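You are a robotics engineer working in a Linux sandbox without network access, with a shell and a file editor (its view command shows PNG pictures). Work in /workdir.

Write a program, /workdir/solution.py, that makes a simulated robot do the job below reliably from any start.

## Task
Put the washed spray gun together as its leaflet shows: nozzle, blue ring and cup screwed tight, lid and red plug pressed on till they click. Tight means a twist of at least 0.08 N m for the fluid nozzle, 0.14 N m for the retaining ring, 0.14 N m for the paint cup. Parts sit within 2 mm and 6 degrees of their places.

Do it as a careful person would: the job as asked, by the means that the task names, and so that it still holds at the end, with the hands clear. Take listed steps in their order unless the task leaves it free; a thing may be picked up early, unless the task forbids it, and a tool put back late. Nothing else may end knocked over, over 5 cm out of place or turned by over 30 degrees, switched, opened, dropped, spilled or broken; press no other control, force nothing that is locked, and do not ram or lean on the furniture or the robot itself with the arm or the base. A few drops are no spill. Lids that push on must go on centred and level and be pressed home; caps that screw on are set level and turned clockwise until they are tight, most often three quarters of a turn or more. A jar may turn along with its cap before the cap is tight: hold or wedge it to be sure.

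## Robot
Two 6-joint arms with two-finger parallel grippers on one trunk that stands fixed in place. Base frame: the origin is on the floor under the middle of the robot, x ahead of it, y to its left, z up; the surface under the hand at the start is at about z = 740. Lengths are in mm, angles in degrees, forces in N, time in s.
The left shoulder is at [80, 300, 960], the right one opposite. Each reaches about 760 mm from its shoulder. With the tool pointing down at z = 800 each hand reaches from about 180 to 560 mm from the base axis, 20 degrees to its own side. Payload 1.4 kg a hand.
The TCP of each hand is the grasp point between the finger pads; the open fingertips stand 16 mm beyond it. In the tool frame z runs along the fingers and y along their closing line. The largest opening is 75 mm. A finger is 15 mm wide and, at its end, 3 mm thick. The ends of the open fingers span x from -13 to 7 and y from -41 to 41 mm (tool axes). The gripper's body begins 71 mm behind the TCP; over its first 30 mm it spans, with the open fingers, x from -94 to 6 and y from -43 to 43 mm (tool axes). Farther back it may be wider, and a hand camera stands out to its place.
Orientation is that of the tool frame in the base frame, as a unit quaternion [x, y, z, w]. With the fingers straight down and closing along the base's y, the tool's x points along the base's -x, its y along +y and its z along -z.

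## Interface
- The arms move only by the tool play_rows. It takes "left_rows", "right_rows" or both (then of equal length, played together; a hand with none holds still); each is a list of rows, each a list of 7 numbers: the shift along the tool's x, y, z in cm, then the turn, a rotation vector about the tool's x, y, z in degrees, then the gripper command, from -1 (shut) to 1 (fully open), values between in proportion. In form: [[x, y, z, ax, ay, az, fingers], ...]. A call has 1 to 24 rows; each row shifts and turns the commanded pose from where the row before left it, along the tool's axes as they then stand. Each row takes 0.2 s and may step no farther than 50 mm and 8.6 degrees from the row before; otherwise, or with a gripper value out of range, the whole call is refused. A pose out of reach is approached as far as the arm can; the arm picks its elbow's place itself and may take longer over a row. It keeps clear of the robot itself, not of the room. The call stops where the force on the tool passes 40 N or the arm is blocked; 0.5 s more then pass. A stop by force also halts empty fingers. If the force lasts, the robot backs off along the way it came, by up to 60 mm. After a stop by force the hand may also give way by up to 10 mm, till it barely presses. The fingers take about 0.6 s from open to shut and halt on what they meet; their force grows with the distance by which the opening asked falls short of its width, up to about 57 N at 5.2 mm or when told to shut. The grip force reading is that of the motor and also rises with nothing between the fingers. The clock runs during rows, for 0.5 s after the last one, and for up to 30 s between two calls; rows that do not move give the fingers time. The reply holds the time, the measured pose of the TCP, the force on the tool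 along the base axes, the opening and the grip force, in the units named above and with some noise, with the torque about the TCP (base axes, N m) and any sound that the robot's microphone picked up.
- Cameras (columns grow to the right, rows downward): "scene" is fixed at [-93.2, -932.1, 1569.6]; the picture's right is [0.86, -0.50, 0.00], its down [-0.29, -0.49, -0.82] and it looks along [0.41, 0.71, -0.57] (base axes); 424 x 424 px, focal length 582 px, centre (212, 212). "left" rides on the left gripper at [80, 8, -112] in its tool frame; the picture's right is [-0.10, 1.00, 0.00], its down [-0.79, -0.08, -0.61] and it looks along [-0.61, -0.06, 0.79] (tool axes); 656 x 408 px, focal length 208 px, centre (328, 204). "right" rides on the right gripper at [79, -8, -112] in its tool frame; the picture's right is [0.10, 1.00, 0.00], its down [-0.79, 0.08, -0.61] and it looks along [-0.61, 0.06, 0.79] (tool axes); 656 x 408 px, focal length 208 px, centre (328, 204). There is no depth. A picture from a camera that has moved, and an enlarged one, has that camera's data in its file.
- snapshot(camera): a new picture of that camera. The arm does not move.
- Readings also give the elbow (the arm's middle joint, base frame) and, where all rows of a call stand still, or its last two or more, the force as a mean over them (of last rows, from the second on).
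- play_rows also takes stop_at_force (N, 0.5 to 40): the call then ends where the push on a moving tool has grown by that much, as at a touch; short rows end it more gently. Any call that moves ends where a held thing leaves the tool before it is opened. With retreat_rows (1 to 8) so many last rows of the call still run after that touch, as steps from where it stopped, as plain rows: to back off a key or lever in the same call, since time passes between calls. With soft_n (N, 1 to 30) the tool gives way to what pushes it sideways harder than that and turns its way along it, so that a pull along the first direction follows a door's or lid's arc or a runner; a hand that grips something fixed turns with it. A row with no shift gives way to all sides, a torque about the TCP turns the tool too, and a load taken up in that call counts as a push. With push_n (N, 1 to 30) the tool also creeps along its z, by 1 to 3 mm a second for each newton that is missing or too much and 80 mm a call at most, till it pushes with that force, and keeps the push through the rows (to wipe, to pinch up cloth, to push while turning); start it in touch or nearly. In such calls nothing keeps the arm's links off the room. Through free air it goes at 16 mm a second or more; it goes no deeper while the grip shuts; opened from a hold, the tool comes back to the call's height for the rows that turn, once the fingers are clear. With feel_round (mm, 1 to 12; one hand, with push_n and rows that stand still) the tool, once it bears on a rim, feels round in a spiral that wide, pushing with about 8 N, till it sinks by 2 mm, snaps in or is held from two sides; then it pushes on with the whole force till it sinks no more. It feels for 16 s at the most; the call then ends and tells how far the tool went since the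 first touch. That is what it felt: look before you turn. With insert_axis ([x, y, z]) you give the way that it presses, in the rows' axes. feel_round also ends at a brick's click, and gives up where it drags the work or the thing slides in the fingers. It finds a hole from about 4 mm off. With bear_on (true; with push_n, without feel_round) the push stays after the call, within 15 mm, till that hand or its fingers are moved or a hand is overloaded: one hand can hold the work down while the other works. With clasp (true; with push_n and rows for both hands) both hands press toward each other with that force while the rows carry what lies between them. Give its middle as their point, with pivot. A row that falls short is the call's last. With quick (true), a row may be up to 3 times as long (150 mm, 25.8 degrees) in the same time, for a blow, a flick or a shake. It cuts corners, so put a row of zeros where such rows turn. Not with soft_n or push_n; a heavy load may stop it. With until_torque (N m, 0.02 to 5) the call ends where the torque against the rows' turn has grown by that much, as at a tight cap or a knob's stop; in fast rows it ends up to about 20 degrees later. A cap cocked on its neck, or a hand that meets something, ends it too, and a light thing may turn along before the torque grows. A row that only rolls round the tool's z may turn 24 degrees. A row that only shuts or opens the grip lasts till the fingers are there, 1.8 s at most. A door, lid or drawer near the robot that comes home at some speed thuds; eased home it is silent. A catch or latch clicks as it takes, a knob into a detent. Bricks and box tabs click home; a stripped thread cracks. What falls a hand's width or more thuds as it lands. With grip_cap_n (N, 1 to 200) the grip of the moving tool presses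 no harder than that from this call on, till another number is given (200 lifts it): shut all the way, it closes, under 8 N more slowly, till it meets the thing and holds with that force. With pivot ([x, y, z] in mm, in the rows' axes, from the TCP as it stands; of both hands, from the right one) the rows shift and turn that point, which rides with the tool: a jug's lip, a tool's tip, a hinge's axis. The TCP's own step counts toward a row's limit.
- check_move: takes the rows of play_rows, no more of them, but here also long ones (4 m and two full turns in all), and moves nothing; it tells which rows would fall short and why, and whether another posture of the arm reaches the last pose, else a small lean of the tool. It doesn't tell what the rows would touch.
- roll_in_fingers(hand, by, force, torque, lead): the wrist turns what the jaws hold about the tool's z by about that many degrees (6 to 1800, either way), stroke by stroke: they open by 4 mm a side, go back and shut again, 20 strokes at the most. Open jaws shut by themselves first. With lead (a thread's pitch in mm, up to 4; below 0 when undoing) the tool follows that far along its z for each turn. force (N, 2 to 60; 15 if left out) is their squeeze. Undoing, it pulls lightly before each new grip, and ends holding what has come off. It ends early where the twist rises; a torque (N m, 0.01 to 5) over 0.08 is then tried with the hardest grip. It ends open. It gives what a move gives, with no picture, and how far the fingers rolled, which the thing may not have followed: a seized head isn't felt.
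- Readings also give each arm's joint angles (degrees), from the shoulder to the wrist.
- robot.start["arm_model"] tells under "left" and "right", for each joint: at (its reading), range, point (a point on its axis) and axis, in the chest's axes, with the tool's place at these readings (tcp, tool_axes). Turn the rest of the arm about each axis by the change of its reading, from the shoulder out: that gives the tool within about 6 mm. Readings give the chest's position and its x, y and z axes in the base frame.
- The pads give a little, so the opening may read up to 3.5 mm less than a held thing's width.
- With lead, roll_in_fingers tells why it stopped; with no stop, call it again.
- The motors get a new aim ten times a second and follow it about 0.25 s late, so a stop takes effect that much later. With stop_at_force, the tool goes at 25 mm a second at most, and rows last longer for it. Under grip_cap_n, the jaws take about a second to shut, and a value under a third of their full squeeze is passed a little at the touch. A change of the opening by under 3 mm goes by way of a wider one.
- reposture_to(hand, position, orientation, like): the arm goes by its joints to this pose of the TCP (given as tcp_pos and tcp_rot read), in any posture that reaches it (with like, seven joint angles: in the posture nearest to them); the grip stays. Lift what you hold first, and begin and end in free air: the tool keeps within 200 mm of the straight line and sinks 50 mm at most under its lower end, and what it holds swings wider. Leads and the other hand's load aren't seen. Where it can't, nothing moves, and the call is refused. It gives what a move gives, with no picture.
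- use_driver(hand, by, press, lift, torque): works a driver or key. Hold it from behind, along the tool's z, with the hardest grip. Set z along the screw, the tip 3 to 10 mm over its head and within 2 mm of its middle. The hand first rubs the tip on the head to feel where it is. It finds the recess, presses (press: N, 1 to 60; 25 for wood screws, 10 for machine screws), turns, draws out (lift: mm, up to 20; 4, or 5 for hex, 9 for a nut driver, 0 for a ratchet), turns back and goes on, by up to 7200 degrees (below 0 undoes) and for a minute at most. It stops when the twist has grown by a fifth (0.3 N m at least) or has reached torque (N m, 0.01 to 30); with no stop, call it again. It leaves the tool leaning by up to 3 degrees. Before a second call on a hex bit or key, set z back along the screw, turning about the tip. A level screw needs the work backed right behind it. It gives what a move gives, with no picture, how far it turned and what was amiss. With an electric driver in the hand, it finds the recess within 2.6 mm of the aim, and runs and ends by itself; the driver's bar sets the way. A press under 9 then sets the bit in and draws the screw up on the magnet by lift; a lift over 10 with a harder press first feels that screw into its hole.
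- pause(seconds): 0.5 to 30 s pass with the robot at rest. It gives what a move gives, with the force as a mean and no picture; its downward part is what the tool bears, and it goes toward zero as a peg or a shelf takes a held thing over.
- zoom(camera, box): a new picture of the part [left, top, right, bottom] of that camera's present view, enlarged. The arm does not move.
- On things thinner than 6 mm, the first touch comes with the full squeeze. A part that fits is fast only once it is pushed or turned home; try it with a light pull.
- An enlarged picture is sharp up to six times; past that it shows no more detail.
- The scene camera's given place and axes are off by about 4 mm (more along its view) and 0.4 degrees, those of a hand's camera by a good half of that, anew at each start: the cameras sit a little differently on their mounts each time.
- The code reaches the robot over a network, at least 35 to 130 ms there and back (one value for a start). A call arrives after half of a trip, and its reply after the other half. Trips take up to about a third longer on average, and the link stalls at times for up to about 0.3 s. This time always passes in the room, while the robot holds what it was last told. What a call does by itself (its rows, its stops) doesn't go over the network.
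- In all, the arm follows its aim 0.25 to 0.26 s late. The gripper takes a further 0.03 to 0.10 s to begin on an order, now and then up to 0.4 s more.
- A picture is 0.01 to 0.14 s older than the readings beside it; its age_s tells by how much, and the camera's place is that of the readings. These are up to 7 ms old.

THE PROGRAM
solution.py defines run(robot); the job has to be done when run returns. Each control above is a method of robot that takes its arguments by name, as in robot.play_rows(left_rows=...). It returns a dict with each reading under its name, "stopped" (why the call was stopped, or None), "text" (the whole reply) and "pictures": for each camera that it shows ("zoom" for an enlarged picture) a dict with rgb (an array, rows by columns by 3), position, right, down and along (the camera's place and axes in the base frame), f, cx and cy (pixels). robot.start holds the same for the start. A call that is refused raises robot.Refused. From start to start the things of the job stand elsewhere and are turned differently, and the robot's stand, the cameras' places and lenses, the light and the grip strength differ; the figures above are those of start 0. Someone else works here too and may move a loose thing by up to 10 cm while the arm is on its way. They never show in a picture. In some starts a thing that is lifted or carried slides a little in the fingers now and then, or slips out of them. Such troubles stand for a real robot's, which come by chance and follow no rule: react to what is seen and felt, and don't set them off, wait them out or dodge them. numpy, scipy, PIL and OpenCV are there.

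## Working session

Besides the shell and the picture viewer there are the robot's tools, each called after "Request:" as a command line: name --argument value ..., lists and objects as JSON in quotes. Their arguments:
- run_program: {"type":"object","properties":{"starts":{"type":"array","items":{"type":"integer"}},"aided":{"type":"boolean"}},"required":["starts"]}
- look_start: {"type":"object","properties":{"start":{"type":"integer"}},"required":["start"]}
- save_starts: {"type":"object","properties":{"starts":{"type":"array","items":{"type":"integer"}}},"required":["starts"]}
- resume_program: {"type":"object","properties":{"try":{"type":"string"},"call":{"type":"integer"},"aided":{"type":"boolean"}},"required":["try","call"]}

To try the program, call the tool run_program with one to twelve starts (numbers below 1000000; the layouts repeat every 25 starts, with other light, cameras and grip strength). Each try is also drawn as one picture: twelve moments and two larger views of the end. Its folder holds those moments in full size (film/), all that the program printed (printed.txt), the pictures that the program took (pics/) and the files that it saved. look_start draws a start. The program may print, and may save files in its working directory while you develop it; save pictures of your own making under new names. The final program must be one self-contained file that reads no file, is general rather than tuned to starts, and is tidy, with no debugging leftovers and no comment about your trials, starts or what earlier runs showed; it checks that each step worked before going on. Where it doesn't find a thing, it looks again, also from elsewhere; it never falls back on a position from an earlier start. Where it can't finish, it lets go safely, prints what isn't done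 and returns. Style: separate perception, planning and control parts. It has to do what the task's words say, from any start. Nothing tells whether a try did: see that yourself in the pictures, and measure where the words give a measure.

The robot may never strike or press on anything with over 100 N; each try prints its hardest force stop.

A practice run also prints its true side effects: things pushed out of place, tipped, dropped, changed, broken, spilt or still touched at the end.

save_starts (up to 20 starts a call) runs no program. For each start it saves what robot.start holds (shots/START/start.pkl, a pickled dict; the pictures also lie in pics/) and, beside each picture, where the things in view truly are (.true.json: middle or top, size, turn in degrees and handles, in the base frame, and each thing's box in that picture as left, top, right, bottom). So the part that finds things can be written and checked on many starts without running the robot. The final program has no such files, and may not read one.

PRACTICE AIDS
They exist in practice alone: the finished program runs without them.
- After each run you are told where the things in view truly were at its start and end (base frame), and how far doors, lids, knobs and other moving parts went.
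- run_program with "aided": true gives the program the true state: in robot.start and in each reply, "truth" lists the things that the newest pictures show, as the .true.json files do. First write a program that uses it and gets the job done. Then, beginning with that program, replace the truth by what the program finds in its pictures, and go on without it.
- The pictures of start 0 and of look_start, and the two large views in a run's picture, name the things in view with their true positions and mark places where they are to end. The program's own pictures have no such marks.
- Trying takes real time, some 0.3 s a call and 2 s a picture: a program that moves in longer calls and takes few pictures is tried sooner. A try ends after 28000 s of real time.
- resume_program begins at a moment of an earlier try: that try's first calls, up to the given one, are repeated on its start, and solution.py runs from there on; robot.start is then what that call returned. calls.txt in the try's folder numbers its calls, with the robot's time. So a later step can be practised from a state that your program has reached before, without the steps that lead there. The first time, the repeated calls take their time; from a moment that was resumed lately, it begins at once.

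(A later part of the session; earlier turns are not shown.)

```bash
cd /workdir && cat src/d_fit.py src/e_parts.py
```

```text
# =====================================================================================
# Perception: fitting the outline of a shape to pictures
# =====================================================================================

@dataclass(eq=False)
class Shape:
    """A turned body: its cross-section as (radius, height) corners, going out and up round the solid.

    rims names the corners that show as edges, soft those that show only in outline; lines are further straight edges; blocks are
    boxes (low corner, high corner) that stand on it. Its edges repeat every `period` degrees.
    """
    profile: list
    rims: tuple
    soft: tuple = ()
    lines: np.ndarray = field(default_factory=lambda: np.zeros((0, 2, 3)))
    blocks: tuple = ()
    period: float = 0.0
    plain: tuple = ()       # sides of the profile whose outline is not to be used

    CELL = 0.1

    def __post_init__(self):
        self.profile = np.array(self.profile, float)
        corners = np.vstack([self.profile[:, 1:], np.reshape(self.blocks, (-1, 3))[:, 2:], self.lines.reshape(-1, 3)[:, 2:]])
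        self.radius = max(self.profile[:, 0].max(), np.linalg.norm(self.lines[..., :2], axis=-1).max(initial=0))
        self.bottom, self.top = corners.min(), corners.max()
        self.middle = np.array([0, 0, (self.bottom + self.top) / 2])
        self.reach = np.hypot(self.radius, (self.top - self.bottom) / 2)
        cells = np.round((self.profile - [0, self.bottom]) / self.CELL).astype(np.int32) + [0, 1]
        self.solid = np.zeros(cells.max(0)[::-1] + 3, np.uint8)
        cv2.fillPoly(self.solid, [cells], 1)
        self.core = cv2.erode(self.solid, np.ones((5, 5), np.uint8))

    def contains(self, local, core=False):
        table = self.core if core else self.solid
        row = np.clip(np.round((local[..., 2] - self.bottom) / self.CELL).astype(int) + 1, 0, len(table) - 1)
        column = np.minimum(np.round(np.hypot(local[..., 0], local[..., 1]) / self.CELL).astype(int), table.shape[1] - 1)
        inside = table[row, column] > 0
        for low, high in self.blocks:
            inside |= ((local > np.add(low, 0.2 * core)) & (local < np.subtract(high, 0.2 * core))).all(-1)
        return inside

    def distance(self, local):
        """From points in the shape's frame to its turned body; negative inside."""
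        flat = np.c_[np.hypot(local[:, 0], local[:, 1]), local[:, 2]][:, None] - self.profile
        sides = np.roll(self.profile, -1, 0) - self.profile
        along = np.clip((flat * sides).sum(2) / (sides ** 2).sum(1), 0, 1)
        gap = np.linalg.norm(flat - along[..., None] * sides, axis=2).min(1)
        return np.where(self.contains(local), -gap, gap)

    def hides(self, local, eye, core=False):
        """Which points, in the shape's frame, lie behind it as seen from the eye."""
        way = unit(eye - local)
        nearest = ((self.middle - local) * way).sum(-1)
        steps = np.maximum(nearest - self.reach, 0.3)[:, None] + np.linspace(0, 2 * self.reach, 120)
        return self.contains(local[:, None] + way[:, None] * steps[..., None], core).any(1)

    def outline(self, eye, spacing):
        """Points and directions of the edges that the eye, in the shape's frame, sees."""
        points, ways = [], []
        sides = np.roll(self.profile, -1, 0) - self.profile
        for n, (r, z) in enumerate(self.profile):
            a = np.linspace(0, 2 * np.pi, max(12, int(2 * np.pi * r / spacing)), endpoint=False)
            if n not in self.rims:      # a soft corner shows only where the surface turns away from the eye
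                out = eye[0] * np.cos(a) + eye[1] * np.sin(a) - r
                facing = [dz * out - dr * (eye[2] - z) > 0 for dr, dz in sides[[n - 1, n]]]
                a = a[(facing[0] != facing[1]) & (n in self.soft)]
            points.append(np.c_[r * np.cos(a), r * np.sin(a), np.full(len(a), z)])
            ways.append(np.c_[-np.sin(a), np.cos(a), np.zeros(len(a))])
        lines = list(self.lines)
        for n, ((r0, z0), (r1, z1)) in enumerate(zip(self.profile, self.profile[1:])):
            if z1 - z0 > 0.5 and n not in self.plain:
                cosine = (r0 + (r1 - r0) / (z1 - z0) * (eye[2] - z0)) / max(np.hypot(*eye[:2]), 1e-6)
                for a in np.arctan2(eye[1], eye[0]) + np.array([1, -1]) * np.arccos(cosine) if abs(cosine) < 0.95 else ():
                    lines.append(np.array([[r * np.cos(a), r * np.sin(a), z] for r, z in ((r0, z0), (r1, z1))]))
        for a, b in lines:
            count = max(1, int(np.linalg.norm(b - a) / spacing))
            points.append(a + (b - a) * ((np.arange(count) + 0.5) / count)[:, None])
            ways.append(np.tile(unit(b - a), (count, 1)))
        points, ways = np.vstack(points), np.vstack(ways)
        seen = ~self.hides(points, eye, core=True)
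        return points[seen], ways[seen]


@dataclass(eq=False)
class Body:
    shape: Shape
    pose: Pose

    @property
    def middle(self):
        return self.pose.out(self.shape.middle)

    @property
    def axis(self):
        return self.pose.R[:, 2]

    @property
    def yaw(self):
        return bearing(self.pose.R[:, 0])

    @property
    def tilt(self):
        return angle_between(self.axis, UP)

    @property
    def lies(self):
        return self.tilt > 45

    @property
    def lowest(self):
        """The height of its lowest point."""
        return self.pose.p[2] + (self.shape.profile @ [-np.sin(self.tilt * RAD), self.axis[2]]).min()

    def shifted(self, by):
        return Body(self.shape, self.pose.shifted(by))

    def turned(self, by):
        return Body(self.shape, self.pose.turned(by, self.middle))

    def turns(self, axis, angles):
        return [self.turned(axis * angle) for angle in angles]

    def spins(self, step=7.5):
        """The body in all its turns about its own axis that look different."""
        return self.turns(self.axis, np.arange(0, max(self.shape.period, 1), step))


class Stack:
    """Bodies that sit on one another and are fitted as one shape."""
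    period = 0.0

    def __init__(self, members):
        self.members = members
        self.bottom = min(m.pose.p[2] + m.shape.bottom for m in members)
        self.top = max(m.pose.p[2] + m.shape.top for m in members)
        self.radius = max(m.shape.radius for m in members)
        self.middle = np.array([0, 0, (self.bottom + self.top) / 2])
        self.reach = np.hypot(self.radius, (self.top - self.bottom) / 2)

    def hides(self, local, eye, core=False, but=None):
        hidden = np.zeros(len(local), bool)
        for m in self.members:
            if m is not but:
                hidden |= m.shape.hides(m.pose.into(local), m.pose.into(eye), core)
        return hidden

    def outline(self, eye, spacing):
        points, ways = [], []
        for m in self.members:
            local, along = m.shape.outline(m.pose.into(eye), spacing)
            seen = ~self.hides(m.pose.out(local), eye, core=True, but=m)
            points.append(m.pose.out(local[seen]))
            ways.append(along[seen] @ m.pose.R.T)
        return np.vstack(points), np.vstack(ways)


def upright(place, yaw=0.0):
    return Pose(np.array(place, float), turn([0, 0, yaw]))


def hand_hides(tool, opening, eye, points, clearance=1.0):
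    """Which points a hand hides from the eye."""
    hidden = np.zeros(len(points), bool)
    local, eye = tool.into(points), tool.into(eye)
    for solid in hand_solids(opening):
        faces = ConvexHull(solid).equations
        at_eye, at_point = faces[:, :3] @ eye + faces[:, 3] - clearance, local @ faces[:, :3].T + faces[:, 3] - clearance
        with np.errstate(divide="ignore", invalid="ignore"):
            crossing = at_eye / (at_eye - at_point)
        enters = np.where(at_eye > 0, np.where(at_point > 0, np.inf, crossing), 0).max(1)
        leaves = np.where((at_eye <= 0) & (at_point > 0), crossing, 1).min(1)
        hidden |= enters < leaves
    return hidden


def in_sight(view, points, others=()):
    """Which points are in the picture, hidden neither by a hand nor by these other bodies."""
    pixels, depth = view.project(points)
    seen = (depth > 20) & view.shows(pixels, 3)
    for tool, opening in [(view.tool, view.opening)] + [view.foreign] * bool(view.foreign):
        seen &= ~hand_hides(tool, opening, view.camera.p, points)
    for other in others:
        seen &= ~other.shape.hides(other.pose.into(points), other.pose.into(view.camera.p))
    return seen


def seen_outline(view, body, spacing, others=()):
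    """The body's edge points in the base frame that the view shows, their pixels and the edge normals there."""
    local, ways = body.shape.outline(body.pose.into(view.camera.p), spacing)
    points = body.pose.out(local)
    pixels, depth = view.project(points)
    along = view.project(points + 0.05 * ways @ body.pose.R.T)[0] - pixels
    keep = in_sight(view, points, others) & (np.linalg.norm(along, axis=1) > 0.01 * view.f / np.abs(depth))
    along = unit(along[keep])
    return points[keep], pixels[keep], np.c_[along[:, 1], -along[:, 0]]


def toned(view, blur):
    """The picture with its dark tones spread, smoothed."""
    return cv2.GaussianBlur(np.sqrt(view.rgb.astype(np.float32) + 6), (0, 0), blur)


def sample(image, pixels):
    return cv2.remap(image, pixels.astype(np.float32), None, cv2.INTER_LINEAR, borderMode=cv2.BORDER_REPLICATE)


class EdgeMap:
    """How strongly an edge of each direction runs through each place of a view, from 0 to 1."""
    BINS = 12

    def __init__(self, view, shrink):
        self.shrink = max(1.0, shrink)
        image = toned(view, 0.7 * self.shrink)
        size = (np.array(image.shape[1::-1]) / self.shrink).astype(int)
        image = sample(image, np.dstack(np.meshgrid(np.arange(size[0]), np.arange(size[1]))) * self.shrink)
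        gx, gy = (cv2.Sobel(image, -1, dx, 1 - dx, scale=1 / 8) for dx in (1, 0))
        across = [np.linalg.norm(gx * np.cos(a) + gy * np.sin(a), axis=2) for a in np.arange(self.BINS) * np.pi / self.BINS]
        faint = max(0.12, 3 * np.percentile(across[0], 40))
        maps = []
        for n in range(self.BINS):
            clean = np.maximum(across[n] - 1.5 * across[(n + self.BINS // 2) % self.BINS], 0)
            maps.append(np.pad(clean / (clean + faint), 1))
        self.maps = np.array(maps)

    def response(self, pixels, normals, moves):
        """The summed response of an outline under each of these moves (pixels)."""
        bins = np.round(np.arctan2(normals[:, 1], normals[:, 0]) / np.pi * self.BINS).astype(int) % self.BINS
        steps, index = np.unique(np.round(moves / self.shrink) @ [1, 1j], return_inverse=True)
        cells = np.round(pixels / self.shrink + np.c_[steps.real, steps.imag][:, None]).astype(int) + 1
        cells = np.clip(cells, 0, np.array(self.maps.shape[:0:-1]) - 1)
        return self.maps[bins, cells[..., 1], cells[..., 0]].sum(1)[index]


def best_places(views, bodies, spans, others=(), fineness=28):
    """The trial bodies, each moved by up to the spans along x, y and z to where its outline meets the most edges; the best first."""
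    cell = float(np.clip(bodies[0].shape.reach, 10, 28)) / fineness
    maps = [EdgeMap(view, cell * view.f / max(view.project(bodies[0].middle)[1], 20)) for view in views]
    shifts = np.stack(np.meshgrid(*[cell * np.arange(-int(span / cell), int(span / cell) + 1) for span in spans]), -1).reshape(-1, 3)
    far = ((shifts / (np.array(spans) + 1e-6)) ** 2).sum(1)
    shifts, far = shifts[far <= 1], far[far <= 1]
    found = []
    for body in bodies:
        scores = -0.03 * far
        for view, edges in zip(views, maps):
            _, pixels, normals = seen_outline(view, body, min(2.5 * cell, 3), others)
            moves = view.project(body.middle + shifts)[0] - view.project(body.middle)[0]
            scores += edges.response(pixels, normals, moves) / max(len(pixels), 20) / len(views)
        found.append((scores.max(), body.shifted(shifts[scores.argmax()])))
    return [body for _, body in sorted(found, key=lambda pair: -pair[0])]


def search(views, bodies, spans, others=()):
    return best_places(views, bodies, spans, others)[0]


def edge_candidates(image, pixels, normals, reach, width):
    """For each outline point, the offsets along its normal and the strengths of its three best edges."""
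    offsets = np.arange(-np.ceil(reach) - 1.5, np.ceil(reach) + 2, 0.5)
    line = pixels[:, None] + normals[:, None] * offsets[:, None]
    along = np.c_[-normals[:, 1], normals[:, 0]][:, None]
    colours = sum(sample(image, line + along * s * width) for s in (-1, -0.5, 0, 0.5, 1)) / 5
    slope = np.linalg.norm(colours[:, 2:] - colours[:, :-2], axis=2)
    before, here, after = slope[:, :-2], slope[:, 1:-1], slope[:, 2:]
    peaks = np.where((here > before) & (here >= after), here, 0)
    top = np.argsort(-peaks, axis=1)[:, :3]
    before, here, after, peaks = (np.take_along_axis(a, top, 1) for a in (before, here, after, peaks))
    finer = 0.25 * (after - before) / np.maximum(2 * here - before - after, 1e-6)
    faint = max(0.05, 2.5 * np.percentile(slope, 30))
    return offsets[2:-2][top] + np.clip(finer, -0.25, 0.25), peaks ** 2 / (peaks ** 2 + faint ** 2)


@dataclass
class Fit:
    body: Body
    support: float      # the share of the outline that lies on edges
    count: int          # how many outline points were in sight


def refine(views, body, spread, others=(), reach=1.5):
    """Moves the body till its outline lies on the views' edges.

    spread: how far its middle may shift along x, y, z and it may turn about its own axes. reach: how far to look for edges.
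    """
    first = body
    firmness = np.diag((np.array(spread, float) * [1, 1, 1, 1, 1, bool(body.shape.period)] + 1e-3) ** -2)
    firmness[3:, 3:] = body.pose.R @ firmness[3:, 3:] @ body.pose.R.T
    spacing = float(np.clip(body.shape.reach / 30, 0.35, 1.0))
    scales = [view.f / max(view.project(body.middle)[1], 20) for view in views]
    images = [toned(view, float(np.clip(0.13 * scale, 0.7, 1.2))) for view, scale in zip(views, scales)]
    for wide in (reach, 0.6 * reach, 0.6, 0.45):
        rows, offsets, strengths, tolerance = [], [], [], []
        for view, image, scale in zip(views, images, scales):
            points, pixels, normals = seen_outline(view, body, spacing, others)
            if len(points) == 0:
                continue
            local = view.camera.into(points)
            pull = np.c_[normals, -(normals * local[:, :2]).sum(1) / local[:, 2]] / local[:, 2:] @ view.camera.R.T * view.f / scale
            rows.append(np.c_[pull, np.cross(points - body.middle, pull) * RAD])
            found, strength = edge_candidates(image, pixels, normals, max(wide * scale, 2), 0.5 * spacing * scale)
            offsets.append(found / scale)
            strengths.append(strength)
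            tolerance.append(np.full(len(points), max(0.12, 0.45 / scale)))
        if sum(map(len, rows)) < 10:
            return Fit(first, 0.0, 0)
        votes = np.concatenate([np.full(len(r), 1 / max(len(r), 50)) for r in rows])     # each view counts alike
        rows, offsets, strengths, tolerance = (np.concatenate(a) for a in (rows, offsets, strengths, tolerance))
        so_far = np.r_[body.middle - first.middle, rotvec(body.pose.R @ first.pose.R.T)]
        change = np.zeros(6)
        for share in (0.6, 0.45, 0.33, 0.25, 0.18, 0.18):
            sigma = np.maximum(tolerance, share * wide)[:, None]
            likely = strengths * np.exp(-0.5 * ((offsets - (rows @ change)[:, None]) / sigma) ** 2)
            weights = likely / (likely.sum(1, keepdims=True) + 0.15) / (3 * sigma) ** 2
            information = rows.T @ (rows * weights.sum(1)[:, None]) + firmness
            change = np.linalg.solve(information, rows.T @ (weights * offsets).sum(1) - firmness @ so_far)
        body = body.turned(change[3:]).shifted(change[:3])
    near = np.abs(offsets - (rows @ change)[:, None]) < 2 * tolerance[:, None]
    return Fit(body, float(np.average((strengths * near).max(1), weights=votes)), len(rows))


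# =====================================================================================
# The spray gun and its parts
# =====================================================================================

def hexagon_edges(across_flats, height):
    """Edges of a hexagonal prism with two of its corners on the x axis."""
    angles = np.radians(np.arange(0, 420, 60))
    corners = np.c_[np.cos(angles), np.sin(angles)] * across_flats / np.sqrt(3)
    level = [[[*corners[i], z], [*corners[i + 1], z]] for i in range(6) for z in (0, height)]
    return np.array(level + [[[*corner, 0], [*corner, height]] for corner in corners[:6]])


def horn_edges(foot, top, half_width, low, high):
    """Edges of two horns on the x axis; foot and top are their spans along it."""
    edges = []
    for s in (1, -1):
        for y in (half_width, -half_width):
            edges += [[(s * a, y, low), (s * b, y, high)] for a, b in zip(foot, top)]
            edges.append([(s * x, y, high) for x in top])
        edges += [[(s * x, half_width, high), (s * x, -half_width, high)] for x in top]
    return np.array(edges, float)


@dataclass
class Blob:
    """The bulk of a thing as it looks from afar: a drum or tube of one colour."""
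    colour: str
    radius: float
    low: float
    high: float
    hole: float = 0.0


# The two places on the gun that take parts; heights count from their tops.
HEAD = Shape([(0, -43), (14, -43), (18, -34.8), (18, -22.5), (16.8, -20.7), (7, -20.7), (7, -9.5), (5.8, -8.1), (3.7, -8.1), (3.7, -2), (3, 0), (0, 0)],
             rims=(2, 3, 4, 7, 10), plain=(1, 8))
INLET = Shape([(0, -30.5), (10.5, -30.5), (10.5, -12.2), (6.9, -12.2), (6.9, -2), (6.2, 0), (5.1, 0), (4.6, -0.5), (4.6, -14), (0, -14)],
              rims=(1, 2, 5, 6))
HEAD_BLOB, INLET_BLOB = Blob("steel", 15, -70, -18), Blob("yellow", 8, -32, -6)
HEAD_HEIGHT = 181.0                 # of the gun on its stand
INLET_FROM_HEAD = (85.0, -52.5)     # how far aside and how much higher


@dataclass(eq=False)
class Part:
    """A loose part. Heights on it count from its lowest point, heights on the gun from the top of its place."""
    name: str
    shape: Shape
    blob: Blob
    place: str
    width: float        # where the fingers take it
    pinch: float        # the height of the fingers' lowest corner on it
    squeeze: float      # N
    entry: float        # where it first meets what it goes on or into
    rest: float         # how far it can be lowered
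    seat: float         # where it ends
    fit: str = "set"    # set, screw or press
    torque: float = 0.0                 # N m; well over what makes it tight, since friction blurs the reading
    holder: tuple = ()                  # how high it stands in its holder, and the height of that holder
    lying: tuple = (90,)                # the tilts at which it can rest after a fall

    @property
    def feet(self):
        """The heights above the table at which it may stand."""
        return [*self.holder[:1], 0.0]

    @property
    def blob_feet(self):
        """The same for its blob, which may also lie."""
        return self.feet + [self.shape.radius - (self.blob.low + self.blob.high) / 2] * bool(self.lying)

    @property
    def highest_pinch(self):
        corners = self.shape.profile
        return max(self.pinch, corners[corners[:, 0] > self.width / 2 - 0.3, 1].max() - 4.5)

    @property
    def by_flats(self):
        return self.shape.period == 60

    @property
    def lined_up(self):
        """Whether it has to stand in line with the gun."""
        return self.shape.period == 180


PARTS = {part.name: part for part in (      # in the leaflet's order
    Part("gasket", Shape([(7.3, 0), (16.5, 0), (16.5, 3.6), (16.3, 3.8), (8.1, 3.8), (7.3, 3.2)], rims=(1, 3, 4)),
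         Blob("white", 15, 0, 4, hole=8), "head", width=33, pinch=-2.5, squeeze=8, entry=-8, rest=-17.5, seat=-20.7,
         holder=(16, 8), lying=()),
    Part("baffle", Shape([(7.5, 0), (16.5, 0), (16.5, 8.2), (16.1, 8.6), (8, 8.6), (7.5, 8.1)], rims=(1, 3, 4)),
         Blob("black", 15, 0, 8), "head", width=33, pinch=1.8, squeeze=15, entry=-8, rest=-16.7, seat=-16.7, lying=()),
    Part("nozzle", Shape([(3.9, 0), (9.4, 0), (9.4, 10), (8.5, 10), (8.5, 12), (1.25, 20.2), (1.25, 22.4), (0, 22.4), (0, 9), (3.9, 9)],
                         rims=(0, 3, 6), lines=hexagon_edges(19, 10), period=60, plain=(1,)),
         Blob("steel", 8, 2, 14), "head", width=19, pinch=2.5, squeeze=20, entry=0, rest=-5, seat=-8.1,
         fit="screw", torque=0.3, lying=(90, 124)),
    Part("air cap", Shape([(2.1, 0), (16.5, 0), (16.5, 4), (14.4, 4), (14.4, 20.2), (11.8, 24), (2.1, 24)], rims=(1, 2, 5, 6), soft=(4,),
                          lines=horn_edges((7.5, 13.4), (10.9, 13.2), 3.4, 24, 34.3), period=180,
                          blocks=(((8.3, -3.4, 24), (13.2, 3.4, 34.3)), ((-13.2, -3.4, 24), (-8.3, 3.4, 34.3)))),
         Blob("yellow", 13, 2, 25), "head", width=28.6, pinch=6, squeeze=15, entry=4, rest=-8.1, seat=-8.1, lying=(98,)),
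    Part("ring", Shape([(18.5, 0), (21.2, 0), (22, 2.2), (22, 18.1), (19.35, 24), (14.8, 24), (14.8, 20.4), (18.5, 20.4)], rims=(0, 1, 4, 5), soft=(2, 3)),
         Blob("blue", 20, 2, 22), "head", width=44, pinch=4, squeeze=20, entry=6, rest=-20.6, seat=-24.4, fit="screw", torque=0.42),
    Part("filter", Shape([(0, 0), (2.9, 0), (4.25, 2.4), (4.25, 11), (6, 11), (6, 26), (4.3, 28), (0, 28)], rims=(4, 6), soft=(1, 2)),
         Blob("yellow", 5, 12, 27), "inlet", width=12, pinch=14, squeeze=10, entry=0, rest=-11, seat=-11, holder=(11, 22)),
    Part("cup", Shape([(9, 0), (11, 0), (11, 14.3), (25, 32.3), (25, 85), (23.3, 85), (23.3, 32.3), (9, 14.3)], rims=(0, 1, 4, 5), soft=(3,)),
         Blob("steel", 23, 35, 83), "inlet", width=50, pinch=45, squeeze=40, entry=0, rest=-8.6, seat=-12.2,
         fit="screw", torque=0.42, holder=(8, 22)),
    Part("strainer", Shape([(0, 0), (20, 0), (21.5, 2), (21.5, 12), (25, 12), (25, 21), (18.9, 21), (18.9, 2), (0, 2)], rims=(2, 4, 5, 6)),
         Blob("green", 24, 8, 20, hole=17), "inlet", width=50, pinch=13.5, squeeze=12, entry=72.8, rest=60.8, seat=60.8, lying=()),
    Part("lid", Shape([(25.5, 0), (28.5, 0), (28.5, 15.9), (26, 18.5), (7, 18.5), (7, 22), (3.9, 22), (3, 21), (3, 15), (25.5, 15)],
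                      rims=(1, 2, 3, 4, 5, 6)),
         Blob("black", 26, 0, 17), "inlet", width=57, pinch=3, squeeze=25, entry=81.8, rest=67.8, seat=66.4, fit="press", lying=()),
    Part("plug", Shape([(0, 0), (1.8, 0), (2.9, 1.5), (2.9, 6), (6.85, 6), (6.85, 16.7), (5.5, 18.1), (0, 18.1)], rims=(4, 6), soft=(2,)),
         Blob("red", 6, 7, 17), "inlet", width=14, pinch=8, squeeze=20, entry=88.4, rest=83.4, seat=82.4, fit="press", holder=(6, 12)),
)}
```

```bash
cd /workdir && cat src/f_survey.py src/g_close.py src/h_bench.py
```

```text
# =====================================================================================
# Perception: where things stand on the table
# =====================================================================================

COLOURS = {     # usual tones and their spread
    "white": ((0.0, -0.04, 0.7), (0.05, 0.06, 0.25)),
    "black": ((-0.03, 0.02, -0.8), (0.06, 0.06, 0.35)),
    "steel": ((-0.04, -0.03, -0.25), (0.07, 0.09, 0.45)),
    "yellow": ((0.2, -0.95, -0.4), (0.1, 0.3, 0.5)),
    "blue": ((-0.65, 0.45, -0.9), (0.3, 0.2, 0.6)),
    "green": ((-0.65, -0.4, -0.4), (0.25, 0.15, 0.5)),
    "red": ((0.95, -0.12, -0.35), (0.3, 0.15, 0.4)),
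}
WOOD = ((0.18, -0.3, -0.05), (0.08, 0.12, 0.35))


def colour_shares(view, palette, names):
    """For each named colour and each pixel, how surely it has that colour; 'table' names the bare table."""
    colours = cv2.GaussianBlur(palette.tones(view), (0, 0), float(np.clip(view.f / 500, 0.6, 1.5)))

    def likeness(usual, spread):
        return np.exp(-0.5 * (((colours - np.float32(usual)) / np.float32(spread)) ** 2).sum(2))

    bare, wood = likeness(palette.table + [0, 0, -0.1], (0.05, 0.05, 0.25)), likeness(*WOOD)
    likes = [None if name == "table" else likeness(*COLOURS[name]) for name in names]
    return [bare / (bare + 0.05) if like is None else like / (like + bare + wood + 0.05) for like in likes]


class Volume:
    """The space over the table in cells, each with the share of the views that see each colour through it."""

    def __init__(self, views, palettes, table, names, grid, height):
        self.grid, self.table = grid, table
        self.heights = np.arange(grid.cell / 2, height, grid.cell)
        sums = np.zeros((len(names) + 1, len(self.heights), *grid.shape), np.float32)
        for view in views:
            free = np.float32(~hand_mask(view, 4))
            images = [free * share for share in colour_shares(view, palettes[view.hand], names)] + [free]
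            nearness = np.float32(view.f / 208 * 300 ** 2 / (((grid.places - view.camera.p[:2]) ** 2).sum(2) + (view.camera.p[2] - table) ** 2))
            for first in range(0, len(images), 4):
                group = np.dstack(images[first:first + 4])
                for n, height in enumerate(self.heights):
                    laid = grid.lay(view, group, table + height).reshape(*grid.shape, -1)
                    sums[first:first + 4, n] += np.moveaxis(laid, 2, 0) * nearness
        self.seen = sums[-1]
        sums[:-1] /= self.seen + 0.1
        self.shares = dict(zip(names, sums[:-1]))

    def slab(self, colour, low, high):
        layers = np.abs(self.heights - (low + high) / 2) <= max(high - low, self.grid.cell) / 2
        return self.shares[colour][layers].mean(0) if layers.any() else np.zeros(self.grid.shape, np.float32)

    def blob_scores(self, blob, foot):
        """How well a blob of one colour, and no more of that colour round it, fits at each cell, with its foot at this height."""
        size = int((blob.radius + 14) / self.grid.cell)
        offsets = (np.indices((2 * size + 1,) * 2) - size) * self.grid.cell
        radii, quarters = np.hypot(*offsets), np.round(np.arctan2(*offsets) / (np.pi / 2)) % 4

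        def mean(slab, where):
            return cv2.filter2D(slab, -1, where / where.sum())

        body = (radii >= blob.hole) & (radii <= blob.radius)
        shell = (radii > blob.radius + 6) & (radii < blob.radius + 14)
        slab = self.slab(blob.colour, foot + blob.low, foot + blob.high)
        above = self.slab(blob.colour, foot + blob.high + 8, foot + blob.high + 20)
        around = [mean(slab, shell & (quarters == n)) for n in range(4)] + [mean(above, body)]
        return mean(slab, body) - 0.5 * np.mean(around, 0) - 0.5 * np.max(around, 0)

    def candidates(self, blob, feet, taken=False, count=4):
        """The likeliest places of a blob's foot, as (score, place), the best first. taken: cells that something else explains."""
        scores = np.array([self.blob_scores(blob, foot) for foot in feet])
        best, found = scores.max(0) - 0.3 * taken, []
        for _ in range(count):
            cell = np.unravel_index(best.argmax(), best.shape)
            apart = np.linalg.norm(self.grid.places - self.grid.places[cell], axis=2)
            weights = np.maximum(best - best[cell] + 0.1 * abs(best[cell]) + 1e-6, 0) * (apart < 8)
            place = np.tensordot(weights, self.grid.places) / weights.sum()
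            found.append((float(best[cell]), np.array([*place, self.table + feet[scores[:, cell[0], cell[1]].argmax()]])))
            best[apart < blob.radius + 10] = -1
        return found

    def gun_candidates(self, count=4):
        """The likeliest tops of the gun's head and inlet, as (score, head, inlet), the best first."""
        aside, higher = INLET_FROM_HEAD
        feet, found = HEAD_HEIGHT + np.arange(-6, 7, 3.0), []
        columns = self.blob_scores(HEAD_BLOB, HEAD_HEIGHT)
        for score, inlet in self.candidates(INLET_BLOB, feet + higher, count=2 * count):
            ring = np.abs(np.linalg.norm(self.grid.places - inlet[:2], axis=2) - aside) < 5
            cell = np.unravel_index(np.where(ring, columns, -1).argmax(), ring.shape)
            head = np.array([*self.grid.places[cell], self.table + HEAD_HEIGHT])
            found.append((score + columns[cell], head, np.array([*inlet[:2], head[2] + higher])))
        return sorted(found, key=lambda entry: -entry[0])[:count]

    def hidden(self):
        """The cells through which hardly any view sees the bare table."""
        return (self.shares["table"] < 0.15) & (self.seen > 0.5)

    def covered(self, obstacles, margin, heights=(10,)):
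        """The cells over which, at one of these heights, an obstacle is within the margin."""
        cells = np.zeros(self.grid.shape, bool)
        for obstacle, height in itertools.product(obstacles, heights):
            points = np.dstack([self.grid.places, np.full(self.grid.shape, self.table + height)]).reshape(-1, 3)
            cells |= Room([obstacle]).distance(points).reshape(self.grid.shape) < margin
        return cells

    def guesses(self, parts, taken):
        """For each part, the places where it may stand, the likeliest first. taken: cells that something else explains."""
        hidden = np.pad(np.uint8(self.hidden()[1]), 20, mode="edge")
        large = cv2.dilate(cv2.erode(hidden, np.ones((27, 27), np.uint8)), np.ones((39, 39), np.uint8))[20:-20, 20:-20] > 0
        taken, found = taken | large, {}
        for part in sorted(parts, key=lambda p: (p.blob.colour == "steel", -p.blob.radius)):
            found[part.name] = [place for _, place in self.candidates(part.blob, part.blob_feet, taken)]
            taken = taken | (np.linalg.norm(self.grid.places - found[part.name][0][:2], axis=2) < part.shape.radius + 3)
        return found

    def clutter(self, explained, holders):
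        """Boxes round whatever else hides the table from all sides. Those round these holders get their heights."""
        hidden = self.hidden()
        footprint = cv2.morphologyEx(np.uint8(hidden[1] & ~explained), cv2.MORPH_OPEN, np.ones((3, 3), np.uint8))
        count, labels = cv2.connectedComponents(footprint)
        boxes = []
        for cells in (labels == n for n in range(1, count)):
            middle, size, yaw = cv2.minAreaRect(np.float32(self.grid.places[cells]))
            known = [h.shape.top for h in holders if np.linalg.norm(self.grid.places[cells] - h.pose.p[:2], axis=1).min() < 25]
            height = max(known, default=min(30, self.grid.cell * np.cumprod(hidden[:, cells].mean(1) > 0.5).sum()))
            if cells.sum() >= 20 and np.prod(size) < 2 * cells.sum() * self.grid.cell ** 2:
                x, y = np.array(size) / 2 + 2
                boxes.append(block(upright([*middle, self.table], yaw), (-x, x), (-y, y), (0, height)))
        return boxes


def find_boards(points, table):
    """Slabs round the flat things, such as leaflets, on which many of these points lie."""
    points, boards = points[points[:, 2] > table + 10], []
    chance = np.random.default_rng(0)
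    while len(points) > 25:
        trios = points[chance.integers(len(points), size=(300, 3))]
        normals = unit(np.cross(trios[:, 1] - trios[:, 0], trios[:, 2] - trios[:, 0]) + 1e-9)
        near = np.abs(normals @ points.T - (normals * trios[:, 0]).sum(1)[:, None]) < 3
        on = near[near.sum(1).argmax()]
        groups = connected_components(np.linalg.norm(points[on, None] - points[on], axis=2) < 70)[1]
        on[on] = groups == np.bincount(groups).argmax()
        if on.sum() < 25:
            break
        middle = points[on].mean(0)
        normal = np.linalg.svd(points[on] - middle, full_matrices=False)[2][2]
        level = unit(np.cross(UP, normal))
        frame = Pose(middle, np.array([level, np.cross(normal, level), normal]).T)
        local = frame.into(points[on])
        low, high = local.min(0) - [15, 30, 2], local.max(0) + [15, 30, 2]
        boards.append(block(frame, *zip(low, high)))
        points = points[Room(boards[-1:]).distance(points) > 10]
    return boards


# =====================================================================================
# Perception: close looks
# =====================================================================================

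FAIR_SUPPORT = 0.42     # the share of an outline that has to lie on edges
GOOD_SUPPORT = 0.56     # the share that leaves no doubt


def colour_match(view, palette, part, body, others):
    """The share of the part's bulk that has its colour."""
    blob, angles = part.blob, np.radians(np.arange(0, 360, 20))
    points = body.pose.out([(r * np.cos(a), r * np.sin(a), z) for a in angles
                            for r in np.linspace(max(blob.hole, blob.radius / 2), blob.radius, 3) for z in np.linspace(blob.low, blob.high, 4)])
    points = points[in_sight(view, points, others)]
    if len(points) < 10:
        return 0.0
    return float(sample(colour_shares(view, palette, [blob.colour])[0], view.project(points)[0][None]).mean())


def disc(place, radius, height):
    return Body(Shape([(0, 0), (radius, 0), (radius, height), (0, height)], rims=()), upright(place))


def straightened(body):
    """The body upright, if it nearly is."""
    return body.turned(swing(body.axis, UP)) if body.tilt < 6 else body


def in_holder(part, body, table):
    return bool(part.holder) and not body.lies and body.pose.p[2] > table + part.holder[0] / 2


def spot_part(view, palette, part, guess, span, table, others):
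    """The fit of the part where it rests much as the guess does, and within the span of it; or None."""
    if in_holder(part, guess, table):
        others = others + [disc([*guess.pose.p[:2], table], 40, part.holder[1])]
    body = search([view], guess.turns(UP, (0, -8, 8)) if guess.lies else guess.spins(), (span, span, 0), others)
    if np.linalg.norm(body.middle - guess.middle) > 5:      # its outline is another there
        body = search([view], [body], (span / 2, span / 2, 0), others)
    tilt = 3 if guess.tilt > 1 or in_holder(part, guess, table) else 0
    fit = refine([view], body, [2, 2, 1, tilt, tilt, 5], others)
    if fit.support < FAIR_SUPPORT or fit.count < 60 or span > 4 and colour_match(view, palette, part, fit.body, others) < 0.25:
        return None
    return replace(fit, body=straightened(fit.body))


def resting_bodies(part, place):
    """The part with its middle over a place on the table, in all the ways in which it may stand, lean or lie."""
    standing = Body(part.shape, upright(place))
    bodies = [standing]
    for tilt, step in [(15, 45), (30, 30)] + [(tilt, 10) for tilt in part.lying]:
        bodies += [standing.turned(tilt * level_way(heading)) for heading in range(0, 360, step)]
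    return [spun for body in bodies for spun in body.shifted(UP * (place[2] - body.lowest)).spins(max(part.shape.period / 5, 20))]


def spot_fallen(views, palettes, part, place, span, others):
    """The fit of the part near a place on the table, however it has come to rest, from views from two sides; or None."""
    fits = []
    for body in best_places(views, resting_bodies(part, place), (span + 6, span + 6, 24), others, fineness=11)[:6]:
        body = search(views, body.turns(UP, (0, -5, 5)) + body.spins(15), (3, 3, 3), others)
        body = refine(views, body, [2, 2, 2, 6, 6, 8], others, reach=2.0).body
        singly = [refine([view], body, [1, 1, 1, 2, 2, 3], others) for view in views]
        support, count = np.mean([(fit.support, fit.count) for fit in singly], 0)
        colour = np.mean([colour_match(view, palettes[view.hand], part, body, others) for view in views])
        sunk, ray = max(place[2] - body.lowest, 0), np.mean([view.camera.p for view in views], 0) - body.middle
        if support > FAIR_SUPPORT + 0.03 and count > 60 and colour > 0.25 and sunk < 7:
            fits.append(Fit(straightened(body.shifted(ray * sunk / ray[2])), support, count))
    return max(fits, key=lambda fit: fit.support, default=None)


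def spot_place(views, shape, guess):
    """A place on the gun, from views on both sides of it."""
    body = search(views, [Body(shape, upright(guess))], (16, 16, 10))
    fits = [refine([view], search([view], [body], (2, 2, 2)), [1, 1, 1, 0, 0, 0]) for view in views]
    middles = np.array([fit.body.middle for fit in fits])
    rays = unit(middles - [view.camera.p for view in views])
    firm = np.eye(3) - 0.97 * rays[:, :, None] * rays[:, None]
    middle = np.linalg.solve(firm.sum(0), (firm @ middles[..., None]).sum(0))[:, 0]
    return Fit(Body(shape, upright(middle - shape.middle)), min(fit.support for fit in fits), min(fit.count for fit in fits))


def anchor(view, place, span, others):
    """Shifts the view, across its line of sight, so that it shows the place where that is known to be. Returns the shift, or None."""
    ray = unit(place.middle - view.camera.p)
    across = np.eye(3) - np.outer(ray, ray)
    found = search([view], [place], (span,) * 3, others)
    fit = refine([view], place.shifted(across @ (found.pose.p - place.pose.p)), [1, 1, 1, 0, 0, 0], others, reach=1.0)
    if fit.support < FAIR_SUPPORT or fit.count < 40:
        return None
    shift = across @ (place.pose.p - fit.body.pose.p)
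    view.camera, view.tool = view.camera.shifted(shift), view.tool.shifted(shift)
    return shift


def relate(views, trials, spans, others):
    """Fits a part that is about as one of the trial bodies, most likely as the first."""
    fits = [refine(views, body, [2, 2, 2, 3, 3, 5], others, reach=2.0) for body in (trials[0], search(views, trials, spans, others))]
    return fits[1] if fits[1].support > fits[0].support + 0.03 else fits[0]


# =====================================================================================
# Perception: what is known of the bench
# =====================================================================================

class Bench:
    def __init__(self, table):
        self.table = table      # its height
        self.palettes = {}      # of each hand's camera
        self.places = {}        # the gun's head and inlet
        self.loose = {}         # parts on the table
        self.fitted = {}        # parts on the gun
        self.holders = {}       # of the parts that came in one
        self.unknown = []       # things that were taken for parts, but are not to be made out
        self.boards, self.clutter = [], []

    @property
    def gun(self):
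        """The frame at the top of the head, with x toward the handle."""
        head, inlet = (self.places[name].pose.p for name in ("head", "inlet"))
        return upright(head, bearing(head - inlet))

    def over_place(self, part, height):
        return self.places[part.place].pose.p + height * UP

    def stack(self, place, without=None):
        """A place on the gun with the parts that are on it."""
        base = self.places[place]
        on_it = [body for name, body in self.fitted.items() if PARTS[name].place == place and name != without]
        return Body(Stack([Body(b.shape, base.pose.inverse() @ b.pose) for b in [base] + on_it]), base.pose)

    def bearings(self, part, body):
        """How far a body is aside of the part's place, how high over it, and how much it is tilted."""
        offset = body.pose.p - self.over_place(part, 0)
        return np.hypot(*offset[:2]), offset[2], body.tilt

    def out_of_line(self, body):
        """The turn that would bring a body in line with the gun."""
        return wrap(bearing(self.gun.R[:, 0]) - body.yaw, 180)

    def bodies(self, without=None):
        return [body for name, body in {**self.loose, **self.fitted}.items() if name != without]

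    def things(self, without=None):
        """All that stands on the table, as obstacles."""
        gun = gun_obstacles(self.gun) if self.places else []
        return gun + self.boards + self.clutter + [body_obstacle(b) for b in self.bodies(without) + self.unknown + list(self.holders.values())]

    def obstacles(self, without=None):
        return [block(upright([0, 0, self.table]), (200, 1500), (-1500, 1500), (-60, 0))] + self.things(without)
```

```bash
cd /workdir && cat src/m_control.py
```

```text
# =====================================================================================
# Control: one arm
# =====================================================================================

class Trouble(Exception):
    """A step did not go as it should."""


class Missing(Trouble):
    """A part is not on the gun where it should be."""

    def __init__(self, name):
        super().__init__(f"the {name} is not on the gun")
        self.name = name


def blend(a, b, t):
    return Pose(a.p + t * (b.p - a.p), turn(t * rotvec(b.R @ a.R.T)) @ a.R)


def eased(count):
    """Shares of a way, one for each row, that start and end gently."""
    speeds = np.minimum(1.0, np.minimum(np.arange(1, count + 1), np.arange(count, 0, -1)) / 2.5)
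    return np.cumsum(speeds) / speeds.sum()


class Arm:
    """Moves one hand in true coordinates, and takes its pictures."""
    FULL_OPENING = 75.0
    FRICTION = np.array([0.06, 0.17, 0.1, 0.2, 0.15, 0.22])     # how far each joint trails its aim
    STRAY_STEP = 1.4
    GIVE = 0.17         # mm by which the hand is higher than it reads, for each newton that it bears down with

    def __init__(self, robot, hand):
        self.robot, self.hand = robot, hand
        self.model = ArmModel(robot.start, hand)
        self.chain = self.model.chain
        self.q, self.slack = self.chain.at.copy(), np.zeros(6)
        self.read(robot.start)
        self.aim = self.q.copy()            # the joint angles that the last command asks for
        self.doubt = 1.0                    # how unsure that is, as a share of the scatter of one move
        self.learnt = np.zeros(6)           # by how much that has been corrected in all
        self.grip = 2 * self.opening / self.FULL_OPENING - 1
        self.load = None                    # the held body, in the tool's frame
        self.load_width = 0.0
        self.clicked = False                # whether something has snapped in, and not popped out since

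    def read(self, reply):
        read = Pose(np.array(reply[self.hand + "_tcp_pos"]), Rotation.from_quat(reply[self.hand + "_tcp_rot"]).as_matrix())
        coarse = np.array(reply[self.hand + "_joint angles"])[Chain.USED]
        q = self.chain.solve(read, coarse)
        self.moved_to(coarse if q is None else q)
        self.opening = reply[self.hand + "_opening"]
        self.force = np.array(reply[self.hand + "_force"])
        self.torque = np.array(reply[self.hand + "_wrist_torque"])

    def moved_to(self, q):
        """Each link trails its motor within the joint's play."""
        self.slack = np.clip(self.slack - (q - self.q) / ArmModel.PRIOR[9], -1, 1)
        self.q = q

    @property
    def tool(self):
        return self.model.tool(self.q, self.slack)

    @property
    def give(self):
        return self.GIVE * max(self.force[2], 0)

    @property
    def held(self):
        return Body(self.load.shape, self.tool @ self.load.pose)

    @held.setter
    def held(self, body):
        self.load = Body(body.shape, self.tool.inverse() @ body.pose)

    def paced(self, aims):
        """The same way with more rows where they would be too long, or where the joints stray fast from their readings and so lag."""
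        rows = []
        for a, b in zip([self.aim, *aims], aims):
            step, stray = self.chain.pose(a).inverse() @ self.chain.pose(b), np.abs(self.model.errors(b) - self.model.errors(a)).max()
            count = max(np.linalg.norm(step.p) / 46, np.linalg.norm(rotvec(step.R)) / 8.3, stray / self.STRAY_STEP)
            rows += list(np.linspace(a, b, int(count) + 2)[1:])
        return rows

    def play(self, aims, rest=0, **options):
        """Commands these joint angles, a row each, and then rows that stand still. Returns why it stopped short, or None."""
        aims = self.paced(aims) + [None] * rest
        for first in range(0, len(aims), 24):
            rows, before = [], self.chain.pose(self.aim)
            for q in aims[first:first + 24]:
                row = np.zeros(6)
                if q is not None:       # the robot takes shifts to a tenth of a millimetre
                    step = before.inverse() @ self.chain.pose(q)
                    row = np.round(np.r_[step.p / 10, rotvec(step.R)], 2)
                    before, self.aim = before @ Pose(10 * row[:3], turn(row[3:])), q
                rows.append([*row.tolist(), float(np.clip(self.grip, -1, 1))])
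            reply = self.robot.play_rows(**{self.hand + "_rows": rows}, **options)
            self.read(reply)
            for sound in re.findall("snap|pop", str(reply.get("heard"))):
                self.clicked = sound == "snap"
            stopped = reply["stopped"] or next((line for line in reply["text"].splitlines() if "out of reach" in line), None)
            exact = self.chain.solve(before, self.aim)
            if stopped or exact is None:
                self.aim, self.doubt = self.q.copy(), 2.0
            else:
                self.aim = exact
            if self.load and self.opening < self.load_width / 2:
                self.load = None
                raise Trouble("the part slipped out of the fingers")
            if stopped:
                return stopped
        return None

    def learn(self, expected, way):
        """Where the joints come to rest in free air tells what the command truly asks for."""
        self.doubt += 0.04 + np.abs(way).max() / 40
        gain = self.doubt / (1 + self.doubt)
        correction = gain * (self.q - expected)
        self.aim, self.learnt, self.doubt = self.aim + correction, self.learnt + correction, self.doubt * (1 - gain)

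    def joint_rows(self, start, goal, step=40.0, swing=7.5):
        for count in range(1, 200):
            aims = [start + t * (goal - start) for t in eased(count)]
            poses = [self.chain.pose(q) for q in [start] + aims]
            if all(np.linalg.norm(b.p - a.p) <= step and np.linalg.norm(rotvec(b.R @ a.R.T)) <= swing
                   for a, b in zip(poses, poses[1:])):
                return aims

    def go_joints(self, path, rest=0):
        """A move through free air by way of these joint angles."""
        way = path[-1] - ([self.q] + path)[-2]
        corners = [self.aim] + path[:-1] + [path[-1] + np.sign(way) * self.FRICTION]
        stopped = self.play([q for a, b in zip(corners, corners[1:]) for q in self.joint_rows(a, b)], rest)
        if not stopped:
            self.learn(path[-1], way)
        return stopped

    def reaches(self, pose):
        q = self.model.motor_angles(pose, self.q)
        return q is not None and self.chain.margin(q) > 2 and self.model.bend(q) > 29

    def angles_for(self, goal, guess=None):
        """The motor angles for a true pose that is approached from where the arm stands."""
        q = self.model.motor_angles(goal, self.q if guess is None else guess, self.slack)
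        if q is None or self.chain.margin(q) < 1.5:
            raise Trouble("a pose is out of reach")
        slack = np.where(np.abs(q - self.q) > 0.03, -np.sign(q - self.q), self.slack)
        return q + self.model.errors(q, self.slack) - self.model.errors(q, slack)

    def follow(self, poses, start=None, free=True, rest=0, **options):
        """Takes the tool through true poses, a row each, leading each joint by its friction."""
        aims, first = [], self.q if start is None else self.angles_for(start)
        before = first
        for pose in poses:
            q = self.angles_for(pose, before)
            aims.append(q + np.clip(4 * (q - before) / max(np.abs(q - before).max(), 0.2), -1, 1) * self.FRICTION)
            before = q
        stopped = self.play(aims, rest, **options)
        if free and not stopped:
            self.learn(before, before - first)
        return stopped

    def go_line(self, goal, speed=100.0, start=None, **options):
        """A straight move at about this speed (mm a second)."""
        start = start or self.tool
        count = max(np.linalg.norm(goal.p - start.p) / (0.2 * speed), np.linalg.norm(rotvec(goal.R @ start.R.T)) / 6)
        return self.follow([blend(start, goal, t) for t in eased(int(np.ceil(count + 1.5)))], start, **options)

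    def raised(self, height):
        """The tool's pose at this height over where it is; where that is out of reach, also drawn back."""
        for slant in (0.0, 0.4, 0.8, 1.5):
            goal = self.tool.shifted(height * (UP - slant * level_way(tool_heading(self.tool))))
            if self.reaches(goal):
                break
        return goal

    def lift(self, height, speed=40.0):
        self.go_line(self.raised(height), speed)

    def touch_down(self, goal):
        """Lowers the tool step by step to the goal, or till it bears on something."""
        left, behind = self.tool.p[2] + self.give - goal.p[2], 0.0
        while left > 0 and (self.force[2] < 4.5 or behind < 1.2):
            start, left = goal.shifted(UP * left), max(left - 2.5, 0)
            stopped = self.go_line(goal.shifted(UP * left), 10, start=start, free=False, stop_at_force=15)
            behind = self.tool.p[2] + self.give - goal.p[2] - left
            if stopped and behind > 2:
                return

    def ease_off(self):
        """Stops bearing down."""
        for _ in range(3):
            if self.force[2] > 4:
                self.follow([self.tool.shifted(UP * self.give)], free=False)

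    def feel_way(self, goal, force=15.0):
        """A slow straight move that gives up where it meets something. Friction alone can stop it once."""
        if all(self.go_line(goal, 25, stop_at_force=force) for _ in range(3)):
            raise Trouble("something is in the hand's way")

    def go_round(self, start, point, angle, sink=0.0, step=6.0, **options):
        """Turns the tool from the start pose about the upright through a point, sinking as it goes, as far as it reaches."""
        poses = [start.turned(UP * angle * t, point).shifted(-UP * sink * t) for t in eased(int(np.ceil(abs(angle) / step + 1.5)))]
        return self.follow(list(itertools.takewhile(self.reaches, poses)), start, **options)

    def settle(self, goal, point=FINGER_CORNER, across=0.6, height=1.0, tries=10):
        """Brings a point of the tool to its place in the goal pose; each move scatters, so it may take several. Returns the miss."""
        learnt, misses = self.learnt, []
        while True:
            miss = goal.out(point) - self.tool.out(point)
            twist = np.linalg.norm(rotvec(goal.R @ self.tool.R.T))
            if np.hypot(*miss[:2]) < across and abs(miss[2]) < height and twist < 1:
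                return miss
            misses.append(miss)
            lasting = len(misses) > 3 and np.linalg.norm(np.mean(misses[-3:], 0)) > 1.3
            bears = self.force[2] > 10 and miss[2] < 0
            if bears or len(misses) > tries:
                if bears or lasting:        # something holds the tool back, so its misses have told nothing of the command
                    self.aim, self.learnt = self.aim - (self.learnt - learnt), learnt
                return miss
            self.doubt += 0.4 * lasting
            if max(np.linalg.norm(miss), twist) > 4:
                self.go_line(goal, 25)
            else:
                self.follow([goal])

    def feel_in(self, force):
        """Lets the held part, which bears on a rim, feel its way down."""
        self.play([], rest=3, push_n=force, feel_round=3, insert_axis=(self.chain.pose(self.q).R.T @ -UP).tolist())
        self.aim, self.doubt = self.q.copy(), 2.0

    def set_opening(self, opening):
        self.grip, self.load = float(np.clip(2 * opening / self.FULL_OPENING - 1, -1, 1)), None
        self.play([], rest=2, grip_cap_n=200)

    def squeeze(self, force):
        self.grip = -1.0
        self.play([], rest=2, grip_cap_n=force)

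    def grip_part(self, part, force):
        self.squeeze(force)
        if not -4.5 < self.opening - part.width < 3.5:
            raise Trouble(f"the fingers did not get the {part.name}")

    def take(self, part, body):
        """Shuts the fingers on a part, which they draw to their middle."""
        self.grip_part(part, part.squeeze)
        local = self.tool.inverse() @ body.pose
        self.load, self.load_width = Body(body.shape, local.shifted(-local.p * [0, 1, 0])), self.opening

    def picture(self, box=None):
        """A view from the hand's camera, enlarged to the box if one is given."""
        if box is None:
            picture = self.robot.snapshot(camera=self.hand)["pictures"][self.hand]
        else:
            picture = self.robot.zoom(camera=self.hand, box=[int(round(v)) for v in box])["pictures"]["zoom"]
        q = self.chain.solve(camera_pose(picture) @ self.model.given_mount.inverse(), self.q)
        if q is not None:
            self.moved_to(q)
        return self.view(picture)

    def view(self, picture):
        tool = self.tool
        return View(np.asarray(picture["rgb"]), picture["f"], np.array([picture["cx"], picture["cy"]]) - 0.5, self.hand,
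                    self.q.copy(), self.slack.copy(), self.opening, tool, tool @ self.model.mount())

    def wide_view(self):
        """What the camera would take in as it stands, without a new picture."""
        return self.view(self.robot.start["pictures"][self.hand])

    def picture_of(self, point, radius):
        """An enlarged view of the ball round a point."""
        wide = self.wide_view()
        height, width = wide.rgb.shape[:2]
        ball = point + radius * np.vstack([wide.camera.R.T, -wide.camera.R.T])
        pixels = wide.project(ball)[0]
        low, high = pixels.min(0), pixels.max(0)
        half = np.array([width, height]) / 2 * np.clip(((high - low) / [width, height]).max(), 1 / 6, 0.98)
        middle = np.clip((low + high) / 2, half, [width, height] - half)
        return self.picture([*(middle - half), *(middle + half)])


class Mover:
    """Takes the two arms from place to place without touching anything."""

    def __init__(self, robot, bench):
        self.arms = [Arm(robot, hand) for hand in HANDS]
        self.bench = bench

    def other(self, arm):
        return self.arms[1 - self.arms.index(arm)]

    def nearest_first(self, point):
        return sorted(self.arms, key=lambda arm: np.linalg.norm(point - arm.chain.shoulder))

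    def planner(self, arm, without=None):
        other = self.other(arm)
        load = [body_obstacle(other.held)] if other.load else []
        return Planner(arm, self.bench.obstacles(without) + arm_obstacles(other, other.q) + load)

    def travel(self, arm, goal):
        """Takes the arm on a free way to a pose or to joint angles."""
        planner = self.planner(arm)
        q = planner.angles(goal) if isinstance(goal, Pose) else goal
        path = None if q is None else planner.path(q)
        if path is None:
            raise Trouble("there is no free way")
        if arm.go_joints(path):
            raise Trouble("a move was stopped")

    def rest(self, arm):
        arm.model.trim = np.zeros(3)
        q = self.planner(arm).rest_angles()
        if np.abs(q - arm.q).max() > 3:
            self.travel(arm, q)
```

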